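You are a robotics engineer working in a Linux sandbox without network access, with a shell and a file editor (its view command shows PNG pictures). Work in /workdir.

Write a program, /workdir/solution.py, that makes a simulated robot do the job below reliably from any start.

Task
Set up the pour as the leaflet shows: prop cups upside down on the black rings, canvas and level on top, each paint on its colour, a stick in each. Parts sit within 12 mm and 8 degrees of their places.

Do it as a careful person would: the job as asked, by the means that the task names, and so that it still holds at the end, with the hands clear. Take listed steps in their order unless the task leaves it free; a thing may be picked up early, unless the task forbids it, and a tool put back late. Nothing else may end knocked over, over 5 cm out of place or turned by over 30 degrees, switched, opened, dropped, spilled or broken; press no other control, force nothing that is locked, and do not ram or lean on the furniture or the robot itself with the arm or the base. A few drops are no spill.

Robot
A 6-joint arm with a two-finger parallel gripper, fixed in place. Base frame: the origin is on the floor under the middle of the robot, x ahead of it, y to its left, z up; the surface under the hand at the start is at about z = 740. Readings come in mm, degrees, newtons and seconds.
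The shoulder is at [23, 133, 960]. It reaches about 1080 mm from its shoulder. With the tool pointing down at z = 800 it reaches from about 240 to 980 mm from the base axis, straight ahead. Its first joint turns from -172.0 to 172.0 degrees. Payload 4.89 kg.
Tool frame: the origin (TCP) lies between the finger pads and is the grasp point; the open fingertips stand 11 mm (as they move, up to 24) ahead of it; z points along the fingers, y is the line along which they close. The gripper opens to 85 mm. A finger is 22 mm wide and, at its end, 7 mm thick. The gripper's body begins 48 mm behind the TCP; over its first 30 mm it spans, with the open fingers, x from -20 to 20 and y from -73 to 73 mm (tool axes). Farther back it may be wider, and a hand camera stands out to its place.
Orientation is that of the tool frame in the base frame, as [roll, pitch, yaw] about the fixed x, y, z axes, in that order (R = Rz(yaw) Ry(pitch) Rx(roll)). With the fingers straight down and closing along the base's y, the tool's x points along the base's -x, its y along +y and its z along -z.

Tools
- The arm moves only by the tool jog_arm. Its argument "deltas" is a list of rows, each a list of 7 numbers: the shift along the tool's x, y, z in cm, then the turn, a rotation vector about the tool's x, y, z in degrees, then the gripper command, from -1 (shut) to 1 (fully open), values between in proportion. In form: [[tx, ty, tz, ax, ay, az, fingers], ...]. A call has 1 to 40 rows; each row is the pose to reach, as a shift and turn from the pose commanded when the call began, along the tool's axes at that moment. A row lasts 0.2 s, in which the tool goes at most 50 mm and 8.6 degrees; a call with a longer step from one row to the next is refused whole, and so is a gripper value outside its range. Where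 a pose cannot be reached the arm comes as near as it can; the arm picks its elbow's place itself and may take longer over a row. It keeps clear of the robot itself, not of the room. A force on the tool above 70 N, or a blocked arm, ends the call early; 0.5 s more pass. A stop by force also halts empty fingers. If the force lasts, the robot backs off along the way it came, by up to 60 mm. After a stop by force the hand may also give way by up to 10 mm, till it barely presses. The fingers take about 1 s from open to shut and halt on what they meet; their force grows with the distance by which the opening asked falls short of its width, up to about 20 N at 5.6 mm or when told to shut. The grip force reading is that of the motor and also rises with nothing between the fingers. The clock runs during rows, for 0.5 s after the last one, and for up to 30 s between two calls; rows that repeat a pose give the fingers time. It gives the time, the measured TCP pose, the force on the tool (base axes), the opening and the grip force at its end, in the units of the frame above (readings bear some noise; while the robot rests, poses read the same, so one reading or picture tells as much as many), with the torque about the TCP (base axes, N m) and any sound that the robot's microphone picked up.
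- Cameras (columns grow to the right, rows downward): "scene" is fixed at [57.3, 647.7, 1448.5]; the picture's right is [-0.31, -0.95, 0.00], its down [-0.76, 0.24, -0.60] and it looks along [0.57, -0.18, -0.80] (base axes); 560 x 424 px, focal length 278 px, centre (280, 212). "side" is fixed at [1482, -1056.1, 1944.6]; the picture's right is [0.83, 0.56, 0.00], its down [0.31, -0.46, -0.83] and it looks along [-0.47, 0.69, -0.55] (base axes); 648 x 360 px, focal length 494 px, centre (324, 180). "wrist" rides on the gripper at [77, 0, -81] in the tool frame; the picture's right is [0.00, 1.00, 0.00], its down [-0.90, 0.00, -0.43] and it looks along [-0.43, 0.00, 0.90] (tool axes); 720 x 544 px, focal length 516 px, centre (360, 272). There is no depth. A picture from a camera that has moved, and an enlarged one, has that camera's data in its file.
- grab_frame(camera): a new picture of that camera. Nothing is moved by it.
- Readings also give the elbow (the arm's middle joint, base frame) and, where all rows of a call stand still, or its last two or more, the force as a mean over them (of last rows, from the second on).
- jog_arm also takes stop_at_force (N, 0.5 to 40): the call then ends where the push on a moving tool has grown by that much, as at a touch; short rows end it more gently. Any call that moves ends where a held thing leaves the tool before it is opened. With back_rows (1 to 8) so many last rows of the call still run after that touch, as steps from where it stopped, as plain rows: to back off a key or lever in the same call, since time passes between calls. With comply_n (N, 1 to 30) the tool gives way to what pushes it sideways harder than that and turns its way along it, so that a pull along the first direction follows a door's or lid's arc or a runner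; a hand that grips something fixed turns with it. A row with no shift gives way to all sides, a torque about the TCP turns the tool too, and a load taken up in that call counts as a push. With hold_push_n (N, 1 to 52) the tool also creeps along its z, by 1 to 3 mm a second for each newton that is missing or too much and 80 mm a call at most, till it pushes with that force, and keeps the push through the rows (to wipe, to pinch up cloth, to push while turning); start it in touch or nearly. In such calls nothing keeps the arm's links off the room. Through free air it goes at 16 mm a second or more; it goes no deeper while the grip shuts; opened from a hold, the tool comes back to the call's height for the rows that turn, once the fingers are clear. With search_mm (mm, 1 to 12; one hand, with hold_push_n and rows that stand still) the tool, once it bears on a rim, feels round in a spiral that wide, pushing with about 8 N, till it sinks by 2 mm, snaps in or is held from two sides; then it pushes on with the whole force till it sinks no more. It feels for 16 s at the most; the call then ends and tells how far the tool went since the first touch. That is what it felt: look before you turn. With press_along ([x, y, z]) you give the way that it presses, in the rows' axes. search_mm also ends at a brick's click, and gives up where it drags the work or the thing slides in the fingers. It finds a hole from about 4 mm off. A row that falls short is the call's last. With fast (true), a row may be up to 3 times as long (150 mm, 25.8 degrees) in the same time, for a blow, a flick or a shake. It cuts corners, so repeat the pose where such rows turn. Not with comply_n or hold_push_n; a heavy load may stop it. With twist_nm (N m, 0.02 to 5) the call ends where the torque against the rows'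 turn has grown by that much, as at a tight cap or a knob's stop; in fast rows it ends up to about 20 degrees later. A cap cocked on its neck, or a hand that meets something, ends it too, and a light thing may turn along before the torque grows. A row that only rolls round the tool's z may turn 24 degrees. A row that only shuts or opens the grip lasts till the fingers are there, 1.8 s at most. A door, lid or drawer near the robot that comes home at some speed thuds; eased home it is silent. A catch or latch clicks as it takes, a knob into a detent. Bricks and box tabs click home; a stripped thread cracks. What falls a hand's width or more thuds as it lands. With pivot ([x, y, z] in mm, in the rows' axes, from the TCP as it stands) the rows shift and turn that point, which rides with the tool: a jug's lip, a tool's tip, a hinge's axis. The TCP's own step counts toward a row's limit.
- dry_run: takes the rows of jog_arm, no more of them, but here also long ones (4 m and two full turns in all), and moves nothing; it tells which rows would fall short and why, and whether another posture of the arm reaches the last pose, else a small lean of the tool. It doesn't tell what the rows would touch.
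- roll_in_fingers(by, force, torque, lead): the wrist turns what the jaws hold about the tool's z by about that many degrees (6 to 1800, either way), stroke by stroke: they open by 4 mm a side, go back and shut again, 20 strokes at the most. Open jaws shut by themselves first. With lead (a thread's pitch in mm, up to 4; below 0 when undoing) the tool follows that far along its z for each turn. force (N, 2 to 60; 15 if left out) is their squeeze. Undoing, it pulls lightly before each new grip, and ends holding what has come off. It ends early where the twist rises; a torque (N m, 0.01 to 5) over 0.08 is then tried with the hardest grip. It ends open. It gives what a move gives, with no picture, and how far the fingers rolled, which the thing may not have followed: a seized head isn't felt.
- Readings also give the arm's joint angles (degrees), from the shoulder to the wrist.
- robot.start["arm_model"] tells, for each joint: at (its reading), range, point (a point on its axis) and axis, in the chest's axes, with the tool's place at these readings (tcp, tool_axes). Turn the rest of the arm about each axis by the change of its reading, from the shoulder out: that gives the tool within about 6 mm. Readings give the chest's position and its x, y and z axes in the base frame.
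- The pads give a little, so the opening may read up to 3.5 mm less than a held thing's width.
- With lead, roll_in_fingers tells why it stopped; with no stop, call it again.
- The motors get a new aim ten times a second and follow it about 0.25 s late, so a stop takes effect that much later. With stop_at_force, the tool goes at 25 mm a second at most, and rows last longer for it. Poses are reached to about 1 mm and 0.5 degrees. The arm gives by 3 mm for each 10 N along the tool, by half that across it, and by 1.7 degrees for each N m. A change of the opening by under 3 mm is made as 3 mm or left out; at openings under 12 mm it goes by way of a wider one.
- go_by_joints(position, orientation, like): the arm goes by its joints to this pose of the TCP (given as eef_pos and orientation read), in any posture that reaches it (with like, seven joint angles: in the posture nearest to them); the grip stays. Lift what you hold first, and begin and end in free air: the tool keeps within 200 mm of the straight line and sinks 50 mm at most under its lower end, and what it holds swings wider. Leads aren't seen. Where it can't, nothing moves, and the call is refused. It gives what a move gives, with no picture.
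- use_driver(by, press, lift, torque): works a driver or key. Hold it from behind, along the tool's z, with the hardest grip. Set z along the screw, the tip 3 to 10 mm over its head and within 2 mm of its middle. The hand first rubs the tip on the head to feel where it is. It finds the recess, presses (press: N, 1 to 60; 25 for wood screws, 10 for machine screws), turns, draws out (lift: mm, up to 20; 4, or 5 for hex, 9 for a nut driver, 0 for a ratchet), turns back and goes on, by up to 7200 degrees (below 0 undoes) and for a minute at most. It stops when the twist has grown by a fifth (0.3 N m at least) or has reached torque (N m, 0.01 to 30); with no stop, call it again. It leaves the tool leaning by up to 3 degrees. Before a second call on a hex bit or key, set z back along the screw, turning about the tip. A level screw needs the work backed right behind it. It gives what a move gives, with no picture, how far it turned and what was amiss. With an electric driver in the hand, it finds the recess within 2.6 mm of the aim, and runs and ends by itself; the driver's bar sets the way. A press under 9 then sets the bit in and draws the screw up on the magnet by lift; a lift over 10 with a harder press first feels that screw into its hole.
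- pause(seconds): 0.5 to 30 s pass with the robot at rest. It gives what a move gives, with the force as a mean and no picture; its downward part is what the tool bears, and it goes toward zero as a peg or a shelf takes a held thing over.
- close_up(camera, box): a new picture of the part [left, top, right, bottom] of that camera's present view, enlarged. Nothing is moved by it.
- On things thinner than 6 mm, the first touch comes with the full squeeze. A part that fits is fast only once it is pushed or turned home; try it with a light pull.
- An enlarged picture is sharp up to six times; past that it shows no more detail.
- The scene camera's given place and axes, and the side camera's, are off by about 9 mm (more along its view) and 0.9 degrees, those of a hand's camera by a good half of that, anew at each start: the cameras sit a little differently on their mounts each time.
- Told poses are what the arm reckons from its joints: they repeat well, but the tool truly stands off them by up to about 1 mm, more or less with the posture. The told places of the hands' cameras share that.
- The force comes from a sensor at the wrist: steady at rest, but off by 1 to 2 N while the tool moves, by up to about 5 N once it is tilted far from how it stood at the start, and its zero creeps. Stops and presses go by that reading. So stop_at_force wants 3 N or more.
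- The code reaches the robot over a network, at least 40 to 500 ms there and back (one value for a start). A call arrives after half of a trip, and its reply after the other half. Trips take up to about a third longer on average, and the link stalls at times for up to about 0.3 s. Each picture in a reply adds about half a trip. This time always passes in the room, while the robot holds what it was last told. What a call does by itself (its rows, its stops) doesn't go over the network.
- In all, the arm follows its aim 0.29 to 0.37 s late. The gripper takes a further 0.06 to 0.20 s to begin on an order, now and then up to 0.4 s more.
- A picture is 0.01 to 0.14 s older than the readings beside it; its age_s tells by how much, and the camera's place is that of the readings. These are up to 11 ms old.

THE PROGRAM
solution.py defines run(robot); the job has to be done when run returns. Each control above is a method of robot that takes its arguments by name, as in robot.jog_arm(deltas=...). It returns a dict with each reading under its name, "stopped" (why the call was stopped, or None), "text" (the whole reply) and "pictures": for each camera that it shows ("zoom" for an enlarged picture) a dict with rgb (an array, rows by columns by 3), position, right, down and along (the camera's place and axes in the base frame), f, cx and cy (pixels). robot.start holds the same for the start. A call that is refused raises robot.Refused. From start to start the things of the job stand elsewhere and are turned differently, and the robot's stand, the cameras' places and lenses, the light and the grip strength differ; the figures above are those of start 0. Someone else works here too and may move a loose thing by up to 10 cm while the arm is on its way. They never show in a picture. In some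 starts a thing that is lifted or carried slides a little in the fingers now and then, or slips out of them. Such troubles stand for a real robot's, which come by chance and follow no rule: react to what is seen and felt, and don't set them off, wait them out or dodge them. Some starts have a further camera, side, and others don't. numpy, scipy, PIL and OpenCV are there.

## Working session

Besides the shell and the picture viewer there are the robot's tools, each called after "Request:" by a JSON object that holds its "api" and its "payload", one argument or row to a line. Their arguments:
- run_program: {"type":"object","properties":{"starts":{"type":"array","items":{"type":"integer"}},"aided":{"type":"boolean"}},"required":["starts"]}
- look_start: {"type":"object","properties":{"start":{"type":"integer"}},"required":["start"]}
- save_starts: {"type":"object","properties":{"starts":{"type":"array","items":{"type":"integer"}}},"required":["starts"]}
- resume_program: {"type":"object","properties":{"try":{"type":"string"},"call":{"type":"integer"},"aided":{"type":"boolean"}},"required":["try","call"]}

Start 0 reads:
t: 0.0
eef_pos: [528.4, 269.7, 1055.8]
orientation: [180.0, 0.1, 180.0]
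contact_force: [0.0, 0.0, 0.0]
torque: [0.0, 0.0, 0.0]
finger_gap: 85.3
grasp_force: 0.2
joint angles: [15.6, 5.5, 0.0, 97.1, 102.7, 90.0, 15.6]
elbow: [97.1, 17.9, 1382.8]
chest position: [-0.1, 0.0, 960.1]
chest axes: [[1.0, 0.0, 0.0], [0.0, 1.0, 0.0], [0.0, 0.0, 1.0]]
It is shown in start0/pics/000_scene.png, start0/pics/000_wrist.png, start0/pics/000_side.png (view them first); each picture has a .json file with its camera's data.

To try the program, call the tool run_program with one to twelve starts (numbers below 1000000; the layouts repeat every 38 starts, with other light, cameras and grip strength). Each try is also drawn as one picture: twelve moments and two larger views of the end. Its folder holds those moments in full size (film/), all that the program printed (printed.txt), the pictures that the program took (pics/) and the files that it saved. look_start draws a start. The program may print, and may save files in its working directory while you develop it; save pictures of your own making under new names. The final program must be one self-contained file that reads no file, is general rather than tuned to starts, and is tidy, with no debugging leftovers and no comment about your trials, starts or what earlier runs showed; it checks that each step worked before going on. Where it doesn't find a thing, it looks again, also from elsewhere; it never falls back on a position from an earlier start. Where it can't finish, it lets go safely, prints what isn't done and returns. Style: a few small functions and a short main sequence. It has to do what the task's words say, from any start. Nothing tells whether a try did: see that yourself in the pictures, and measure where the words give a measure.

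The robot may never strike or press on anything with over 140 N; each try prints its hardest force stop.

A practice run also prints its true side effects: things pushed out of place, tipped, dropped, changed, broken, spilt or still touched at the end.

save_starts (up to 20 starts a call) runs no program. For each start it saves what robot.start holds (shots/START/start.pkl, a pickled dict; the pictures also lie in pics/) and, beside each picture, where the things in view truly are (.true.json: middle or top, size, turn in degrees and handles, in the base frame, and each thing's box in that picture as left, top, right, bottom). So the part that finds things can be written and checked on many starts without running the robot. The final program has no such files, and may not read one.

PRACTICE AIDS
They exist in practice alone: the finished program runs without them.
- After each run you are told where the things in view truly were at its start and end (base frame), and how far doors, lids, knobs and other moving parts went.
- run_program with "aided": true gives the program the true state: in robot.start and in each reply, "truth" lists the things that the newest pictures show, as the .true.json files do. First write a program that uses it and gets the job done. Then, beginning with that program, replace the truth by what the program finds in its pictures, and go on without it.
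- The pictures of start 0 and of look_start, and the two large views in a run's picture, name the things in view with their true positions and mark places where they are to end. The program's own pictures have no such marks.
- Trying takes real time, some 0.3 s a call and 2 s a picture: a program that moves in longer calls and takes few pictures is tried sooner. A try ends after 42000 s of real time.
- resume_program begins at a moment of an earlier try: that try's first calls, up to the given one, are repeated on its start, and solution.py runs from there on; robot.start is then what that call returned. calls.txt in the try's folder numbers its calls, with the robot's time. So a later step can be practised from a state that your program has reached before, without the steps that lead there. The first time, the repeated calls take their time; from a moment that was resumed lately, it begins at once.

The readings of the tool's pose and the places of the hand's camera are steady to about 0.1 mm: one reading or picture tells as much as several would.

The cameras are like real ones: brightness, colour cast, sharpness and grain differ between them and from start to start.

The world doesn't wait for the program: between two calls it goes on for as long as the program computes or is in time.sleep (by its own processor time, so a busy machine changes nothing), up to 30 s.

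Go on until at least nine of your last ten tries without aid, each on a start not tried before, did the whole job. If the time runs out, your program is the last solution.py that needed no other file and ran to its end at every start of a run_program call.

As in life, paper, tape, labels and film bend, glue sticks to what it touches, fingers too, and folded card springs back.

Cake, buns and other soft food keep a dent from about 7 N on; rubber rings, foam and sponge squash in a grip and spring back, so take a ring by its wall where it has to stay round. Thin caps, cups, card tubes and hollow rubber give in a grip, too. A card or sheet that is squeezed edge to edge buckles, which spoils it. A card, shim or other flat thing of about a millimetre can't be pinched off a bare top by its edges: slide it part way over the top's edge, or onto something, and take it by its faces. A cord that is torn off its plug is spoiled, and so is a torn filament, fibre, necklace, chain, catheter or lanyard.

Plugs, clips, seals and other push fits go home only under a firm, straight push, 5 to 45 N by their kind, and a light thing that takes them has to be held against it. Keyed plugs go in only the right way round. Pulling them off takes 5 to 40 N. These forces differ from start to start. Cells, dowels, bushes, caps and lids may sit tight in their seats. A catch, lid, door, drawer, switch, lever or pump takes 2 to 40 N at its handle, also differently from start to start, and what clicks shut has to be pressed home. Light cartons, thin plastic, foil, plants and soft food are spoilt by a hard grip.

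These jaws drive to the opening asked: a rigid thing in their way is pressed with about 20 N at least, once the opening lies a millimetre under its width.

```bash
cd /workdir && ls -laR . | head -50 && for f in start0/pics/*.json; do echo $f; cat $f; echo; done; nproc; free -g; python3 --version
```

```text
.:
total 16
drwxr-xr-x  4 agent agent 4096 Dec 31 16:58 .
drwxr-xr-x 22 root  root  4096 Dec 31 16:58 ..
drwxr-xr-x  2 agent agent 4096 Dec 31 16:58 pics
drwxr-xr-x  3 agent agent 4096 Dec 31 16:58 start0

./pics:
total 8
drwxr-xr-x 2 agent agent 4096 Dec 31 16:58 .
drwxr-xr-x 4 agent agent 4096 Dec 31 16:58 ..

./start0:
total 12
drwxr-xr-x 3 agent agent 4096 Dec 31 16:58 .
drwxr-xr-x 4 agent agent 4096 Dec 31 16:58 ..
drwxr-xr-x 2 agent agent 4096 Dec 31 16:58 pics

./start0/pics:
total 1188
drwxr-xr-x 2 agent agent   4096 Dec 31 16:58 .
drwxr-xr-x 3 agent agent   4096 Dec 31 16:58 ..
-rw-r--r-- 1 agent agent    196 Jan  1  1970 000_scene.json
-rw-r--r-- 1 agent agent 386938 Jan  1  1970 000_scene.png
-rw-r--r-- 1 agent agent    195 Jan  1  1970 000_side.json
-rw-r--r-- 1 agent agent 326845 Jan  1  1970 000_side.png
-rw-r--r-- 1 agent agent    191 Jan  1  1970 000_wrist.json
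-rw-r--r-- 1 agent agent 475186 Jan  1  1970 000_wrist.png
start0/pics/000_scene.json
{"position": [57.3, 647.7, 1448.5], "right": [-0.3054, -0.9522, 0.0], "down": [-0.7626, 0.2446, -0.5988], "along": [0.5702, -0.1829, -0.8009], "f": 277.5, "cx": 280.0, "cy": 212.0, "age_s": 0.064}
start0/pics/000_side.json
{"position": [1482.0, -1056.1, 1944.6], "right": [0.8304, 0.5572, 0.0], "down": [0.307, -0.4575, -0.8345], "along": [-0.465, 0.693, -0.5509], "f": 494.5, "cx": 324.0, "cy": 180.0, "age_s": 0.071}
start0/pics/000_wrist.json
{"position": [451.7, 269.0, 1137.7], "right": [0.0004, 1.0, 0.0002], "down": [0.9003, -0.0004, 0.4354], "along": [0.4354, -0.0, -0.9003], "f": 515.6, "cx": 360.0, "cy": 272.0, "age_s": 0.041}
2
               total        used        free      shared  buff/cache   available
Mem:               3           0           3           0           0           3
Swap:              0           0           0
Python 3.13.15
```

View /workdir/start0/pics/000_scene.png

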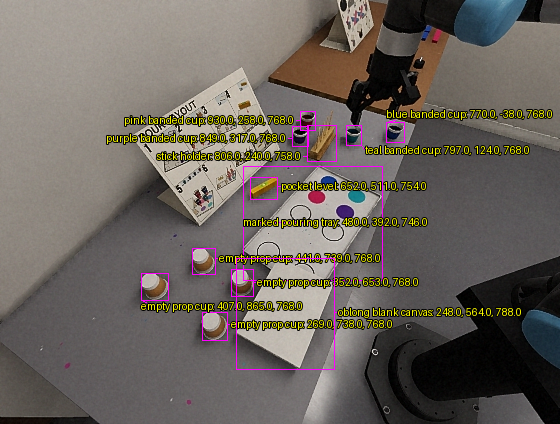

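View /workdir/start0/pics/000_wrist.png

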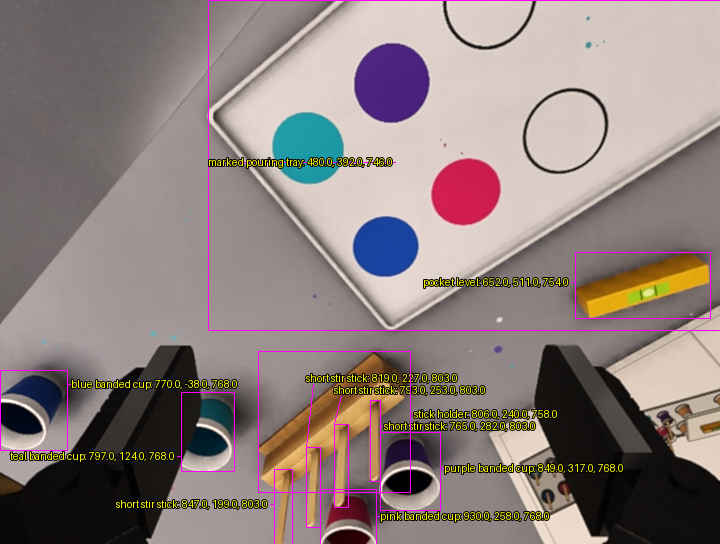

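View /workdir/start0/pics/000_side.png

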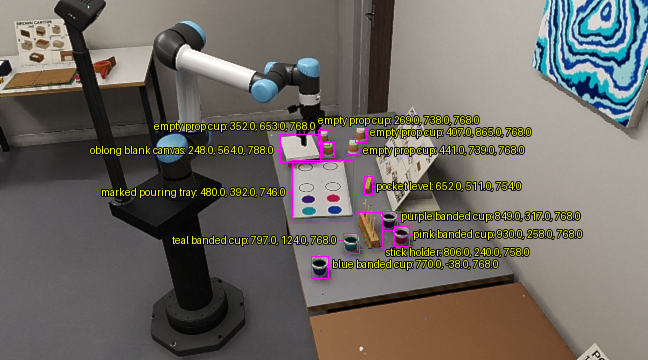

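Request:
{"api": "save_starts", "payload": {
  "starts": [0,1,2,3,4,5,6,7,8,9,10,11,12,13,14,15,16,17,18,19]
}}

```text
shots/0: start.pkl, pics/000_scene.true.json, pics/000_wrist.true.json, pics/000_side.true.json
shots/1: start.pkl, pics/000_scene.true.json, pics/000_wrist.true.json, pics/000_side.true.json
shots/2: start.pkl, pics/000_scene.true.json, pics/000_wrist.true.json, pics/000_side.true.json
shots/3: start.pkl, pics/000_scene.true.json, pics/000_wrist.true.json, pics/000_side.true.json
shots/4: start.pkl, pics/000_scene.true.json, pics/000_wrist.true.json, pics/000_side.true.json
shots/5: start.pkl, pics/000_scene.true.json, pics/000_wrist.true.json, pics/000_side.true.json
shots/6: start.pkl, pics/000_scene.true.json, pics/000_wrist.true.json, pics/000_side.true.json
shots/7: start.pkl, pics/000_scene.true.json, pics/000_wrist.true.json, pics/000_side.true.json
shots/8: start.pkl, pics/000_scene.true.json, pics/000_wrist.true.json, pics/000_side.true.json
shots/9: start.pkl, pics/000_scene.true.json, pics/000_wrist.true.json, pics/000_side.true.json
shots/10: start.pkl, pics/000_scene.true.json, pics/000_wrist.true.json, pics/000_side.true.json
shots/11: start.pkl, pics/000_scene.true.json, pics/000_wrist.true.json, pics/000_side.true.json
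shots/12: start.pkl, pics/000_scene.true.json, pics/000_wrist.true.json, pics/000_side.true.json
shots/13: start.pkl, pics/000_scene.true.json, pics/000_wrist.true.json, pics/000_side.true.json
shots/14: start.pkl, pics/000_scene.true.json, pics/000_wrist.true.json, pics/000_side.true.json
shots/15: start.pkl, pics/000_scene.true.json, pics/000_wrist.true.json, pics/000_side.true.json
shots/16: start.pkl, pics/000_scene.true.json, pics/000_wrist.true.json, pics/000_side.true.json
shots/17: start.pkl, pics/000_scene.true.json, pics/000_wrist.true.json, pics/000_side.true.json
shots/18: start.pkl, pics/000_scene.true.json, pics/000_wrist.true.json, pics/000_side.true.json
shots/19: start.pkl, pics/000_scene.true.json, pics/000_wrist.true.json, pics/000_side.true.json
```

Request:
{"api": "look_start", "payload": {
  "start": 1
}}

```text
t: 0.0
eef_pos: [79.2, 489.3, 1014.3]
orientation: [-180.0, 0.0, -180.0]
contact_force: [0.0, 0.0, 0.0]
torque: [0.0, 0.0, 0.0]
finger_gap: 85.3
grasp_force: 0.1
joint angles: [71.9, 0.1, 0.0, 109.0, 109.1, 90.0, 71.9]
elbow: [54.0, 3.0, 1384.9]
chest position: [0.1, 0.0, 959.9]
chest axes: [[1.0, 0.0, 0.0], [0.0, 1.0, 0.0], [0.0, 0.0, 1.0]]
pictures: runs/002_start1/pics/000_scene.png, runs/002_start1/pics/000_wrist.png, runs/002_start1/pics/000_side.png
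```

Request:
{"api": "save_starts", "payload": {
  "starts": [20,21,22,23,24,25,26,27,28,29,30,31,32,33,34,35,36,37]
}}

```text
shots/20: start.pkl, pics/000_scene.true.json, pics/000_wrist.true.json, pics/000_side.true.json
shots/21: start.pkl, pics/000_scene.true.json, pics/000_wrist.true.json, pics/000_side.true.json
shots/22: start.pkl, pics/000_scene.true.json, pics/000_wrist.true.json, pics/000_side.true.json
shots/23: start.pkl, pics/000_scene.true.json, pics/000_wrist.true.json, pics/000_side.true.json
shots/24: start.pkl, pics/000_scene.true.json, pics/000_wrist.true.json, pics/000_side.true.json
shots/25: start.pkl, pics/000_scene.true.json, pics/000_wrist.true.json, pics/000_side.true.json
shots/26: start.pkl, pics/000_scene.true.json, pics/000_wrist.true.json, pics/000_side.true.json
shots/27: start.pkl, pics/000_scene.true.json, pics/000_wrist.true.json, pics/000_side.true.json
shots/28: start.pkl, pics/000_scene.true.json, pics/000_wrist.true.json, pics/000_side.true.json
shots/29: start.pkl, pics/000_scene.true.json, pics/000_wrist.true.json, pics/000_side.true.json
shots/30: start.pkl, pics/000_scene.true.json, pics/000_wrist.true.json, pics/000_side.true.json
shots/31: start.pkl, pics/000_scene.true.json, pics/000_wrist.true.json, pics/000_side.true.json
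shots/32: start.pkl, pics/000_scene.true.json, pics/000_wrist.true.json, pics/000_side.true.json
shots/33: start.pkl, pics/000_scene.true.json, pics/000_wrist.true.json, pics/000_side.true.json
shots/34: start.pkl, pics/000_scene.true.json, pics/000_wrist.true.json, pics/000_side.true.json
shots/35: start.pkl, pics/000_scene.true.json, pics/000_wrist.true.json, pics/000_side.true.json
shots/36: start.pkl, pics/000_scene.true.json, pics/000_wrist.true.json, pics/000_side.true.json
shots/37: start.pkl, pics/000_scene.true.json, pics/000_wrist.true.json, pics/000_side.true.json
```

```bash
cd /workdir && ls shots/0 shots/0/pics runs/*; cat shots/0/pics/000_scene.true.json; echo; cat shots/0/pics/000_wrist.true.json; python3 -c "
import pickle
s=pickle.load(open('shots/0/start.pkl','rb'))
for k,v in s.items():
    if k=='pictures':
        for c,p in v.items(): print(c,{a:(b.shape if a=='rgb' else b) for a,b in p.items()})
    else: print(k,v)
"
```

```text
runs/002_start1:
pics

shots/0:
pics
start.pkl

shots/0/pics:
000_scene.json
000_scene.png
000_scene.true.json
000_side.json
000_side.png
000_side.true.json
000_wrist.json
000_wrist.png
000_wrist.true.json
{"time_s": 0.0, "things": [{"name": "marked pouring tray", "centre": [480.0, 392.0, 746.0], "size": [420.0, 240.0, 12.0], "yaw": -53.0, "tilt": 0, "foot_top_z": [740.0, 752.0], "box": [243, 166, 382, 280]}, {"name": "empty prop cup", "centre": [352.0, 653.0, 768.0], "size": [55.0, 54.0, 56.0], "yaw": -44.0, "tilt": 180, "foot_top_z": [740.0, 796.0], "box": [231, 269, 253, 296]}, {"name": "empty prop cup", "centre": [269.0, 738.0, 768.0], "size": [55.0, 54.0, 56.0], "yaw": -51.0, "tilt": 180, "foot_top_z": [740.0, 796.0], "box": [202, 312, 227, 340]}, {"name": "empty prop cup", "centre": [441.0, 739.0, 768.0], "size":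 [55.0, 54.0, 56.0], "yaw": -45.0, "tilt": 180, "foot_top_z": [740.0, 796.0], "box": [192, 248, 215, 274]}, {"name": "empty prop cup", "centre": [407.0, 865.0, 768.0], "size": [55.0, 54.0, 56.0], "yaw": -79.0, "tilt": 180, "foot_top_z": [740.0, 796.0], "box": [141, 273, 168, 300]}, {"name": "oblong blank canvas", "centre": [248.0, 564.0, 788.0], "size": [203.0, 152.0, 17.0], "yaw": -44.0, "tilt": 0, "foot_top_z": [780.0, 797.0], "box": [236, 258, 334, 369]}, {"name": "pocket level", "centre": [652.0, 511.0, 754.0], "size": [100.0, 18.0, 28.0], "yaw": 111.0, "tilt": 0, "foot_top_z": [740.0, 768.0], "box": [250, 177, 277, 199]}, {"name": "pink banded cup", "centre": [930.0, 258.0, 768.0], "size": [55.0, 54.0, 56.0], "yaw": -115.0, "tilt": 0, "foot_top_z": [740.0, 796.0], "box": [300, 111, 315, 130]}, {"name": "short stir stick", "centre": [765.0, 282.0, 803.0], "size": [114.0, 10.0, 2.0], "yaw": -45.0, "tilt": 90, "foot_top_z": [746.0, 860.0]}, {"name": "blue banded cup", "centre": [770.0, -38.0, 768.0], "size": [55.0, 54.0, 56.0], "yaw": 178.0, "tilt": 0, "foot_top_z": [740.0, 796.0], "box": [386, 122, 404, 142]}, {"name": "short stir stick", "centre": [793.0, 253.0, 803.0], "size": [114.0, 10.0, 2.0], "yaw": -45.0, "tilt": 90, "foot_top_z": [746.0, 860.0]}, {"name": "purple banded cup", "centre": [849.0, 317.0, 768.0], "size": [55.0, 54.0, 56.0], "yaw": -25.0, "tilt": 0, "foot_top_z": [740.0, 796.0], "box": [292, 126, 308, 146]}, {"name": "short stir stick", "centre": [819.0, 227.0, 803.0], "size": [114.0, 10.0, 2.0], "yaw": 135.0, "tilt": 90, "foot_top_z": [746.0, 860.0]}, {"name": "teal banded cup", "centre": [797.0, 124.0, 768.0], "size": [55.0, 54.0, 56.0], "yaw": 148.0, "tilt": 0, "foot_top_z": [740.0, 796.0], "box": [346, 125, 361, 145]}, {"name": "short stir stick",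 "centre": [847.0, 199.0, 803.0], "size": [114.0, 10.0, 2.0], "yaw": 135.0, "tilt": 90, "foot_top_z": [746.0, 860.0]}, {"name": "stick holder", "centre": [806.0, 240.0, 758.0], "size": [170.0, 50.0, 36.0], "yaw": -45.0, "tilt": 0, "foot_top_z": [740.0, 776.0], "box": [307, 125, 336, 161]}]}
{"time_s": 0.0, "things": [{"name": "marked pouring tray", "centre": [480.0, 392.0, 746.0], "size": [420.0, 240.0, 12.0], "yaw": -53.0, "tilt": 0, "foot_top_z": [740.0, 752.0], "box": [208, 0, 720, 330]}, {"name": "empty prop cup", "centre": [352.0, 653.0, 768.0], "size": [55.0, 54.0, 56.0], "yaw": -44.0, "tilt": 180, "foot_top_z": [740.0, 796.0]}, {"name": "empty prop cup", "centre": [269.0, 738.0, 768.0], "size": [55.0, 54.0, 56.0], "yaw": -51.0, "tilt": 180, "foot_top_z": [740.0, 796.0]}, {"name": "empty prop cup", "centre": [441.0, 739.0, 768.0], "size": [55.0, 54.0, 56.0], "yaw": -45.0, "tilt": 180, "foot_top_z": [740.0, 796.0]}, {"name": "empty prop cup", "centre": [407.0, 865.0, 768.0], "size": [55.0, 54.0, 56.0], "yaw": -79.0, "tilt": 180, "foot_top_z": [740.0, 796.0]}, {"name": "oblong blank canvas", "centre": [248.0, 564.0, 788.0], "size": [203.0, 152.0, 17.0], "yaw": -44.0, "tilt": 0, "foot_top_z": [780.0, 797.0]}, {"name": "pocket level", "centre": [652.0, 511.0, 754.0], "size": [100.0, 18.0, 28.0], "yaw": 111.0, "tilt": 0, "foot_top_z": [740.0, 768.0], "box": [575, 252, 710, 318]}, {"name": "pink banded cup", "centre": [930.0, 258.0, 768.0], "size": [55.0, 54.0, 56.0], "yaw": -115.0, "tilt": 0, "foot_top_z": [740.0, 796.0], "box": [320, 489, 376, 544]}, {"name": "short stir stick", "centre": [765.0, 282.0, 803.0], "size": [114.0, 10.0, 2.0], "yaw": -45.0, "tilt": 90, "foot_top_z": [746.0, 860.0], "box": [370, 400, 380, 481]}, {"name": "blue banded cup", "centre": [770.0,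 -38.0, 768.0], "size": [55.0, 54.0, 56.0], "yaw": 178.0, "tilt": 0, "foot_top_z": [740.0, 796.0], "box": [0, 370, 67, 450]}, {"name": "short stir stick", "centre": [793.0, 253.0, 803.0], "size": [114.0, 10.0, 2.0], "yaw": -45.0, "tilt": 90, "foot_top_z": [746.0, 860.0], "box": [334, 424, 348, 507]}, {"name": "purple banded cup", "centre": [849.0, 317.0, 768.0], "size": [55.0, 54.0, 56.0], "yaw": -25.0, "tilt": 0, "foot_top_z": [740.0, 796.0], "box": [380, 432, 440, 510]}, {"name": "short stir stick", "centre": [819.0, 227.0, 803.0], "size": [114.0, 10.0, 2.0], "yaw": 135.0, "tilt": 90, "foot_top_z": [746.0, 860.0], "box": [306, 447, 320, 527]}, {"name": "teal banded cup", "centre": [797.0, 124.0, 768.0], "size": [55.0, 54.0, 56.0], "yaw": 148.0, "tilt": 0, "foot_top_z": [740.0, 796.0], "box": [181, 392, 234, 471]}, {"name": "short stir stick", "centre": [847.0, 199.0, 803.0], "size": [114.0, 10.0, 2.0], "yaw": 135.0, "tilt": 90, "foot_top_z": [746.0, 860.0], "box": [274, 469, 292, 544]}, {"name": "stick holder", "centre": [806.0, 240.0, 758.0], "size": [170.0, 50.0, 36.0], "yaw": -45.0, "tilt": 0, "foot_top_z": [740.0, 776.0], "box": [258, 351, 410, 492]}]}stopped None
text t: 0.0
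eef_pos: [528.4, 269.7, 1055.8]
orientation: [180.0, 0.1, 180.0]
contact_force: [0.0, 0.0, 0.0]
torque: [0.0, 0.0, 0.0]
finger_gap: 85.3
grasp_force: 0.2
joint angles: [15.6, 5.5, 0.0, 97.1, 102.7, 90.0, 15.6]
elbow: [97.1, 17.9, 1382.8]
chest position: [-0.1, 0.0, 960.1]
chest axes: [[1.0, 0.0, 0.0], [0.0, 1.0, 0.0], [0.0, 0.0, 1.0]]
t 0.0
eef_pos [528.4, 269.7, 1055.8]
orientation [180.0, 0.1, 180.0]
contact_force [0.0, 0.0, 0.0]
torque [0.0, 0.0, 0.0]
finger_gap 85.3
grasp_force 0.2
joint angles [15.6, 5.5, 0.0, 97.1, 102.7, 90.0, 15.6]
elbow [97.1, 17.9, 1382.8]
chest position [-0.1, 0.0, 960.1]
chest axes [[1.0, 0.0, 0.0], [0.0, 1.0, 0.0], [0.0, 0.0, 1.0]]
scene {'position': array([  57.3,  647.7, 1448.5]), 'right': array([-0.3054, -0.9522,  0.    ]), 'down': array([-0.7626,  0.2446, -0.5988]), 'along': array([ 0.5702, -0.1829, -0.8009]), 'f': 277.5, 'cx': 280.0, 'cy': 212.0, 'age_s': 0.064, 'rgb': (424, 560, 3)}
wrist {'position': array([ 451.7,  269. , 1137.7]), 'right': array([4.e-04, 1.e+00, 2.e-04]), 'down': array([ 9.003e-01, -4.000e-04,  4.354e-01]), 'along': array([ 0.4354, -0.    , -0.9003]), 'f': 515.6, 'cx': 360.0, 'cy': 272.0, 'age_s': 0.041, 'rgb': (544, 720, 3)}
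side {'position': array([ 1482. , -1056.1,  1944.6]), 'right': array([0.8304, 0.5572, 0.    ]), 'down': array([ 0.307 , -0.4575, -0.8345]), 'along': array([-0.465 ,  0.693 , -0.5509]), 'f': 494.5, 'cx': 324.0, 'cy': 180.0, 'age_s': 0.071, 'rgb': (360, 648, 3)}
arm_model {'at': [15.59, 5.47, 0.0, 97.12, 102.74, 90.04, 15.62], 'range': [[-170.0, 170.0], [-95.0, 112.0], [0.0, 0.0], [2.0, 164.0], [-66.0, 273.0], [-170.0, 170.0], [-175.0, 175.0]], 'point': [[60.0, 0.0, 0.0], [22.9, 132.9, 0.0], [22.9, 132.9, 0.0], [97.2, 17.6, 423.1], [465.6, 120.5, 337.6], [431.5, 242.8, 337.6], [528.1, 269.7, 237.8]], 'axis': [[0.0, 0.0, 1.0], [-0.2688, 0.9632, 0.0], [0.0, 0.0, 0.0], [-0.2688, 0.9632, 0.0], [0.2688, -0.9632, 0.0], [-0.9632, -0.2688, -0.0024], [0.0025, 0.0, -1.0]], 'slides': [False, False, False, False, False, False, False], 'tcp': [528.4, 269.7, 95.8], 'tool_axes': [[-1.0, 0.0004, -0.0025], [0.0004, 1.0, 0.0], [0.0025, 0.0, -1.0]]}
```

View /workdir/runs/002_start1/pics/000_scene.png

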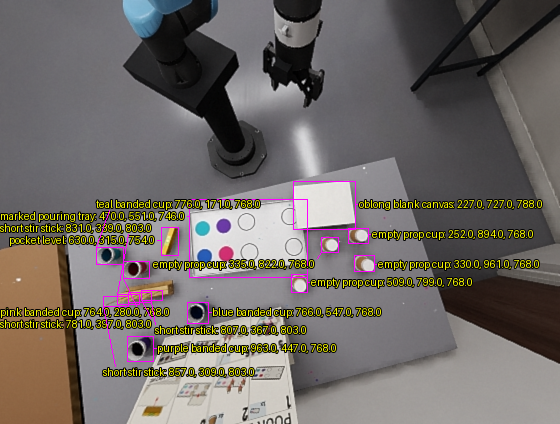

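```bash
cd /workdir && mkdir -p dev && cat > dev/montage.py <<'E'
import pickle,numpy as np,cv2,sys
for cam,per,cols in (('scene',12,4),('wrist',12,4)):
    for k in range(0,38,per):
        ims=[]
        for i in range(k,min(38,k+per)):
            s=pickle.load(open(f'shots/{i}/start.pkl','rb'))
            im=cv2.resize(s['pictures'][cam]['rgb'][:,:,::-1],(500,378)).copy()
            cv2.putText(im,str(i),(5,25),0,0.9,(0,255,0),2)
            ims.append(im)
        while len(ims)%cols: ims.append(ims[0]*0)
        cv2.imwrite(f'dev/m_{cam}_{k}.png',np.vstack([np.hstack(ims[j:j+cols]) for j in range(0,len(ims),cols)]))
E
python3 dev/montage.py; python3 - <<'E'
import pickle,json,numpy as np
for i in range(38):
    s=pickle.load(open(f'/workdir/shots/{i}/start.pkl','rb'))
    t=json.load(open(f'/workdir/shots/{i}/pics/000_scene.true.json'))['things']
    print(i,s['eef_pos'],s['orientation'],list(s['pictures']),s['pictures']['scene']['position'],s['pictures']['scene']['f'],s['pictures']['wrist']['f'],s['chest position'],len(t))
E
```

```text
0 [528.4, 269.7, 1055.8] [180.0, 0.1, 180.0] ['scene', 'wrist', 'side'] [  57.3  647.7 1448.5] 277.5 515.6 [-0.1, 0.0, 960.1] 16
1 [79.2, 489.3, 1014.3] [-180.0, 0.0, -180.0] ['scene', 'wrist', 'side'] [ 398.6  649.2 1446.1] 187.7 515.6 [0.1, 0.0, 959.9] 16
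2 [357.3, 397.2, 987.6] [180.0, 0.0, -180.0] ['scene', 'wrist', 'side'] [ 400.5  497.4 1286.2] 187.7 515.6 [-0.1, 0.0, 960.0] 16
3 [519.9, 209.4, 1029.0] [180.0, 0.0, -180.0] ['scene', 'wrist', 'side'] [  56.2  647.5 1447.8] 267.1 515.6 [0.0, -0.1, 960.1] 16
4 [430.5, 244.0, 1060.5] [-180.0, 0.0, -179.9] ['scene', 'wrist', 'side'] [ 402.3  498.7 1446.2] 242.6 515.6 [-0.0, -0.1, 960.1] 12
5 [454.0, 233.2, 1043.2] [-180.0, 0.0, 180.0] ['scene', 'wrist', 'side'] [ 223.8  648.9 1286.5] 187.7 515.6 [-0.0, 0.0, 960.1] 16
6 [548.5, 113.5, 1010.0] [-180.0, 0.0, 180.0] ['scene', 'wrist', 'side'] [ 221.   646.2 1446.6] 187.7 515.6 [0.2, -0.1, 960.0] 16
7 [604.6, -95.3, 983.5] [-180.0, 0.0, -179.9] ['scene', 'wrist', 'side'] [ 225.6  649.4 1287.2] 187.7 515.6 [0.1, 0.0, 959.9] 11
8 [526.6, 191.9, 1031.7] [-180.0, 0.0, 180.0] ['scene', 'wrist', 'side'] [ 224.1  647.9 1446.9] 212.1 515.6 [0.0, -0.2, 960.1] 16
9 [467.0, -91.4, 1030.8] [-179.9, 0.0, -179.8] ['scene', 'wrist', 'side'] [ 223.2  496.4 1446.9] 187.7 515.6 [0.0, -0.1, 960.1] 11
10 [262.9, 392.3, 992.5] [-180.0, 0.0, -179.9] ['scene', 'wrist', 'side'] [ 221.7  646.7 1446.5] 241.6 515.6 [-0.0, -0.1, 960.2] 12
11 [51.1, 444.6, 980.8] [180.0, 0.0, 180.0] ['scene', 'wrist', 'side'] [ 397.1  648.1 1446.4] 194.2 515.6 [0.0, -0.0, 959.9] 16
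12 [472.8, -79.8, 1030.6] [-179.9, 0.0, -179.8] ['scene', 'wrist', 'side'] [ 224.8  648.  1287.1] 187.7 515.6 [-0.1, -0.0, 959.9] 14
13 [367.3, 275.6, 1008.0] [-180.0, 0.0, -179.9] ['scene', 'wrist', 'side'] [  56.   648.2 1287.8] 198.9 515.6 [-0.0, -0.1, 960.2] 16
14 [450.0, -25.6, 1022.3] [-180.0, 0.2, -179.9] ['scene', 'wrist', 'side'] [  57.5  648.  1448.7] 225.3 515.6 [-0.0, -0.1, 960.0] 12
15 [557.2, -57.2, 1068.3] [180.0, -0.1, -180.0] ['scene', 'wrist', 'side'] [  56.   646.4 1448.3] 207.0 515.6 [-0.0, 0.0, 960.0] 14
16 [318.4, 305.3, 990.9] [-180.0, 0.0, -180.0] ['scene', 'wrist', 'side'] [ 220.3  646.  1446.6] 193.0 515.6 [0.0, -0.1, 960.0] 11
17 [534.2, 250.5, 1048.7] [180.0, 0.1, -179.9] ['scene', 'wrist', 'side'] [ 225.6  649.7 1447.2] 187.7 515.6 [0.1, 0.0, 959.9] 16
18 [463.5, -81.6, 1051.0] [-180.0, 0.0, -179.9] ['scene', 'wrist', 'side'] [ 224.   498.2 1446.6] 202.0 515.6 [-0.1, -0.1, 960.1] 11
19 [577.4, 90.3, 1071.0] [180.0, 0.0, -180.0] ['scene', 'wrist', 'side'] [  56.3  498.6 1447.7] 221.3 515.6 [-0.1, -0.0, 959.8] 16
20 [386.5, 365.6, 1003.4] [180.0, 0.0, 179.9] ['scene', 'wrist', 'side'] [ 398.1  648.1 1286.2] 197.2 515.6 [0.1, -0.1, 960.0] 15
21 [413.9, 174.5, 1069.1] [180.0, 0.0, 180.0] ['scene', 'wrist', 'side'] [ 402.4  498.8 1446.2] 226.3 515.6 [-0.1, -0.2, 960.1] 15
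22 [542.4, 234.7, 1005.3] [180.0, 0.0, -180.0] ['scene', 'wrist', 'side'] [  57.4  651.5 1448.4] 218.7 515.6 [0.0, -0.2, 960.1] 16
23 [237.2, 507.6, 1005.6] [-180.0, 0.0, -180.0] ['scene', 'wrist', 'side'] [ 400.7  645.9 1446.6] 204.8 515.6 [0.2, 0.0, 960.0] 11
24 [523.2, 201.1, 1029.6] [180.0, 0.0, -180.0] ['scene', 'wrist', 'side'] [  55.1  497.9 1447.2] 228.1 515.6 [-0.2, -0.0, 960.0] 16
25 [420.1, 359.2, 998.2] [-180.0, -0.1, -179.9] ['scene', 'wrist', 'side'] [ 397.8  648.2 1286.3] 187.7 515.6 [0.1, 0.0, 960.1] 16
26 [510.3, 46.3, 976.5] [-180.0, 0.0, -180.0] ['scene', 'wrist', 'side'] [  52.8  644.8 1447.4] 217.3 515.6 [0.0, 0.0, 959.9] 14
27 [560.3, -17.0, 1031.4] [180.0, 0.0, -180.0] ['scene', 'wrist', 'side'] [ 401.2  644.5 1447. ] 194.0 515.6 [-0.1, -0.2, 959.9] 15
28 [263.2, 414.3, 1030.8] [180.0, 0.1, -180.0] ['scene', 'wrist', 'side'] [ 400.5  644.7 1447.4] 197.9 515.6 [0.1, 0.0, 960.0] 13
29 [190.7, 506.5, 985.8] [-180.0, 0.0, -180.0] ['scene', 'wrist', 'side'] [ 223.4  647.1 1286.7] 199.7 515.6 [-0.1, 0.1, 960.0] 13
30 [501.2, 336.1, 1017.9] [180.0, 0.0, -179.9] ['scene', 'wrist', 'side'] [ 224.6 -489.4 1453.3] 254.1 515.6 [-0.1, 0.0, 959.8] 16
31 [208.9, 525.7, 972.7] [-180.0, 0.0, -180.0] ['scene', 'wrist', 'side'] [ 400.1  647.9 1446.1] 247.9 515.6 [-0.1, 0.1, 960.1] 12
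32 [274.4, 564.6, 1031.2] [179.9, 0.1, 180.0] ['scene', 'wrist', 'side'] [ 397.3  645.2 1447.1] 192.1 515.6 [-0.1, -0.1, 959.9] 13
33 [535.2, 166.4, 1043.7] [-180.0, 0.0, -180.0] ['scene', 'wrist', 'side'] [ 224.3  650.9 1286.9] 187.7 515.6 [-0.0, 0.1, 960.1] 15
34 [573.9, 296.7, 1045.5] [-180.0, 0.0, 179.9] ['scene', 'wrist', 'side'] [ 221.   646.  1446.6] 205.4 515.6 [-0.1, -0.1, 959.8] 16
35 [323.1, 430.0, 977.8] [-180.0, 0.0, -179.9] ['scene', 'wrist', 'side'] [ 225.5  646.8 1287.7] 244.5 515.6 [-0.0, 0.1, 960.0] 15
36 [210.5, 497.1, 1027.1] [180.0, 0.0, 180.0] ['scene', 'wrist', 'side'] [ 221.4  646.6 1446.8] 228.5 515.6 [0.2, 0.1, 960.1] 16
37 [418.0, 380.1, 1082.1] [180.0, 0.0, -180.0] ['scene', 'wrist', 'side'] [ 398.7  646.4 1446.5] 218.9 515.6 [-0.2, 0.0, 959.8] 15
```

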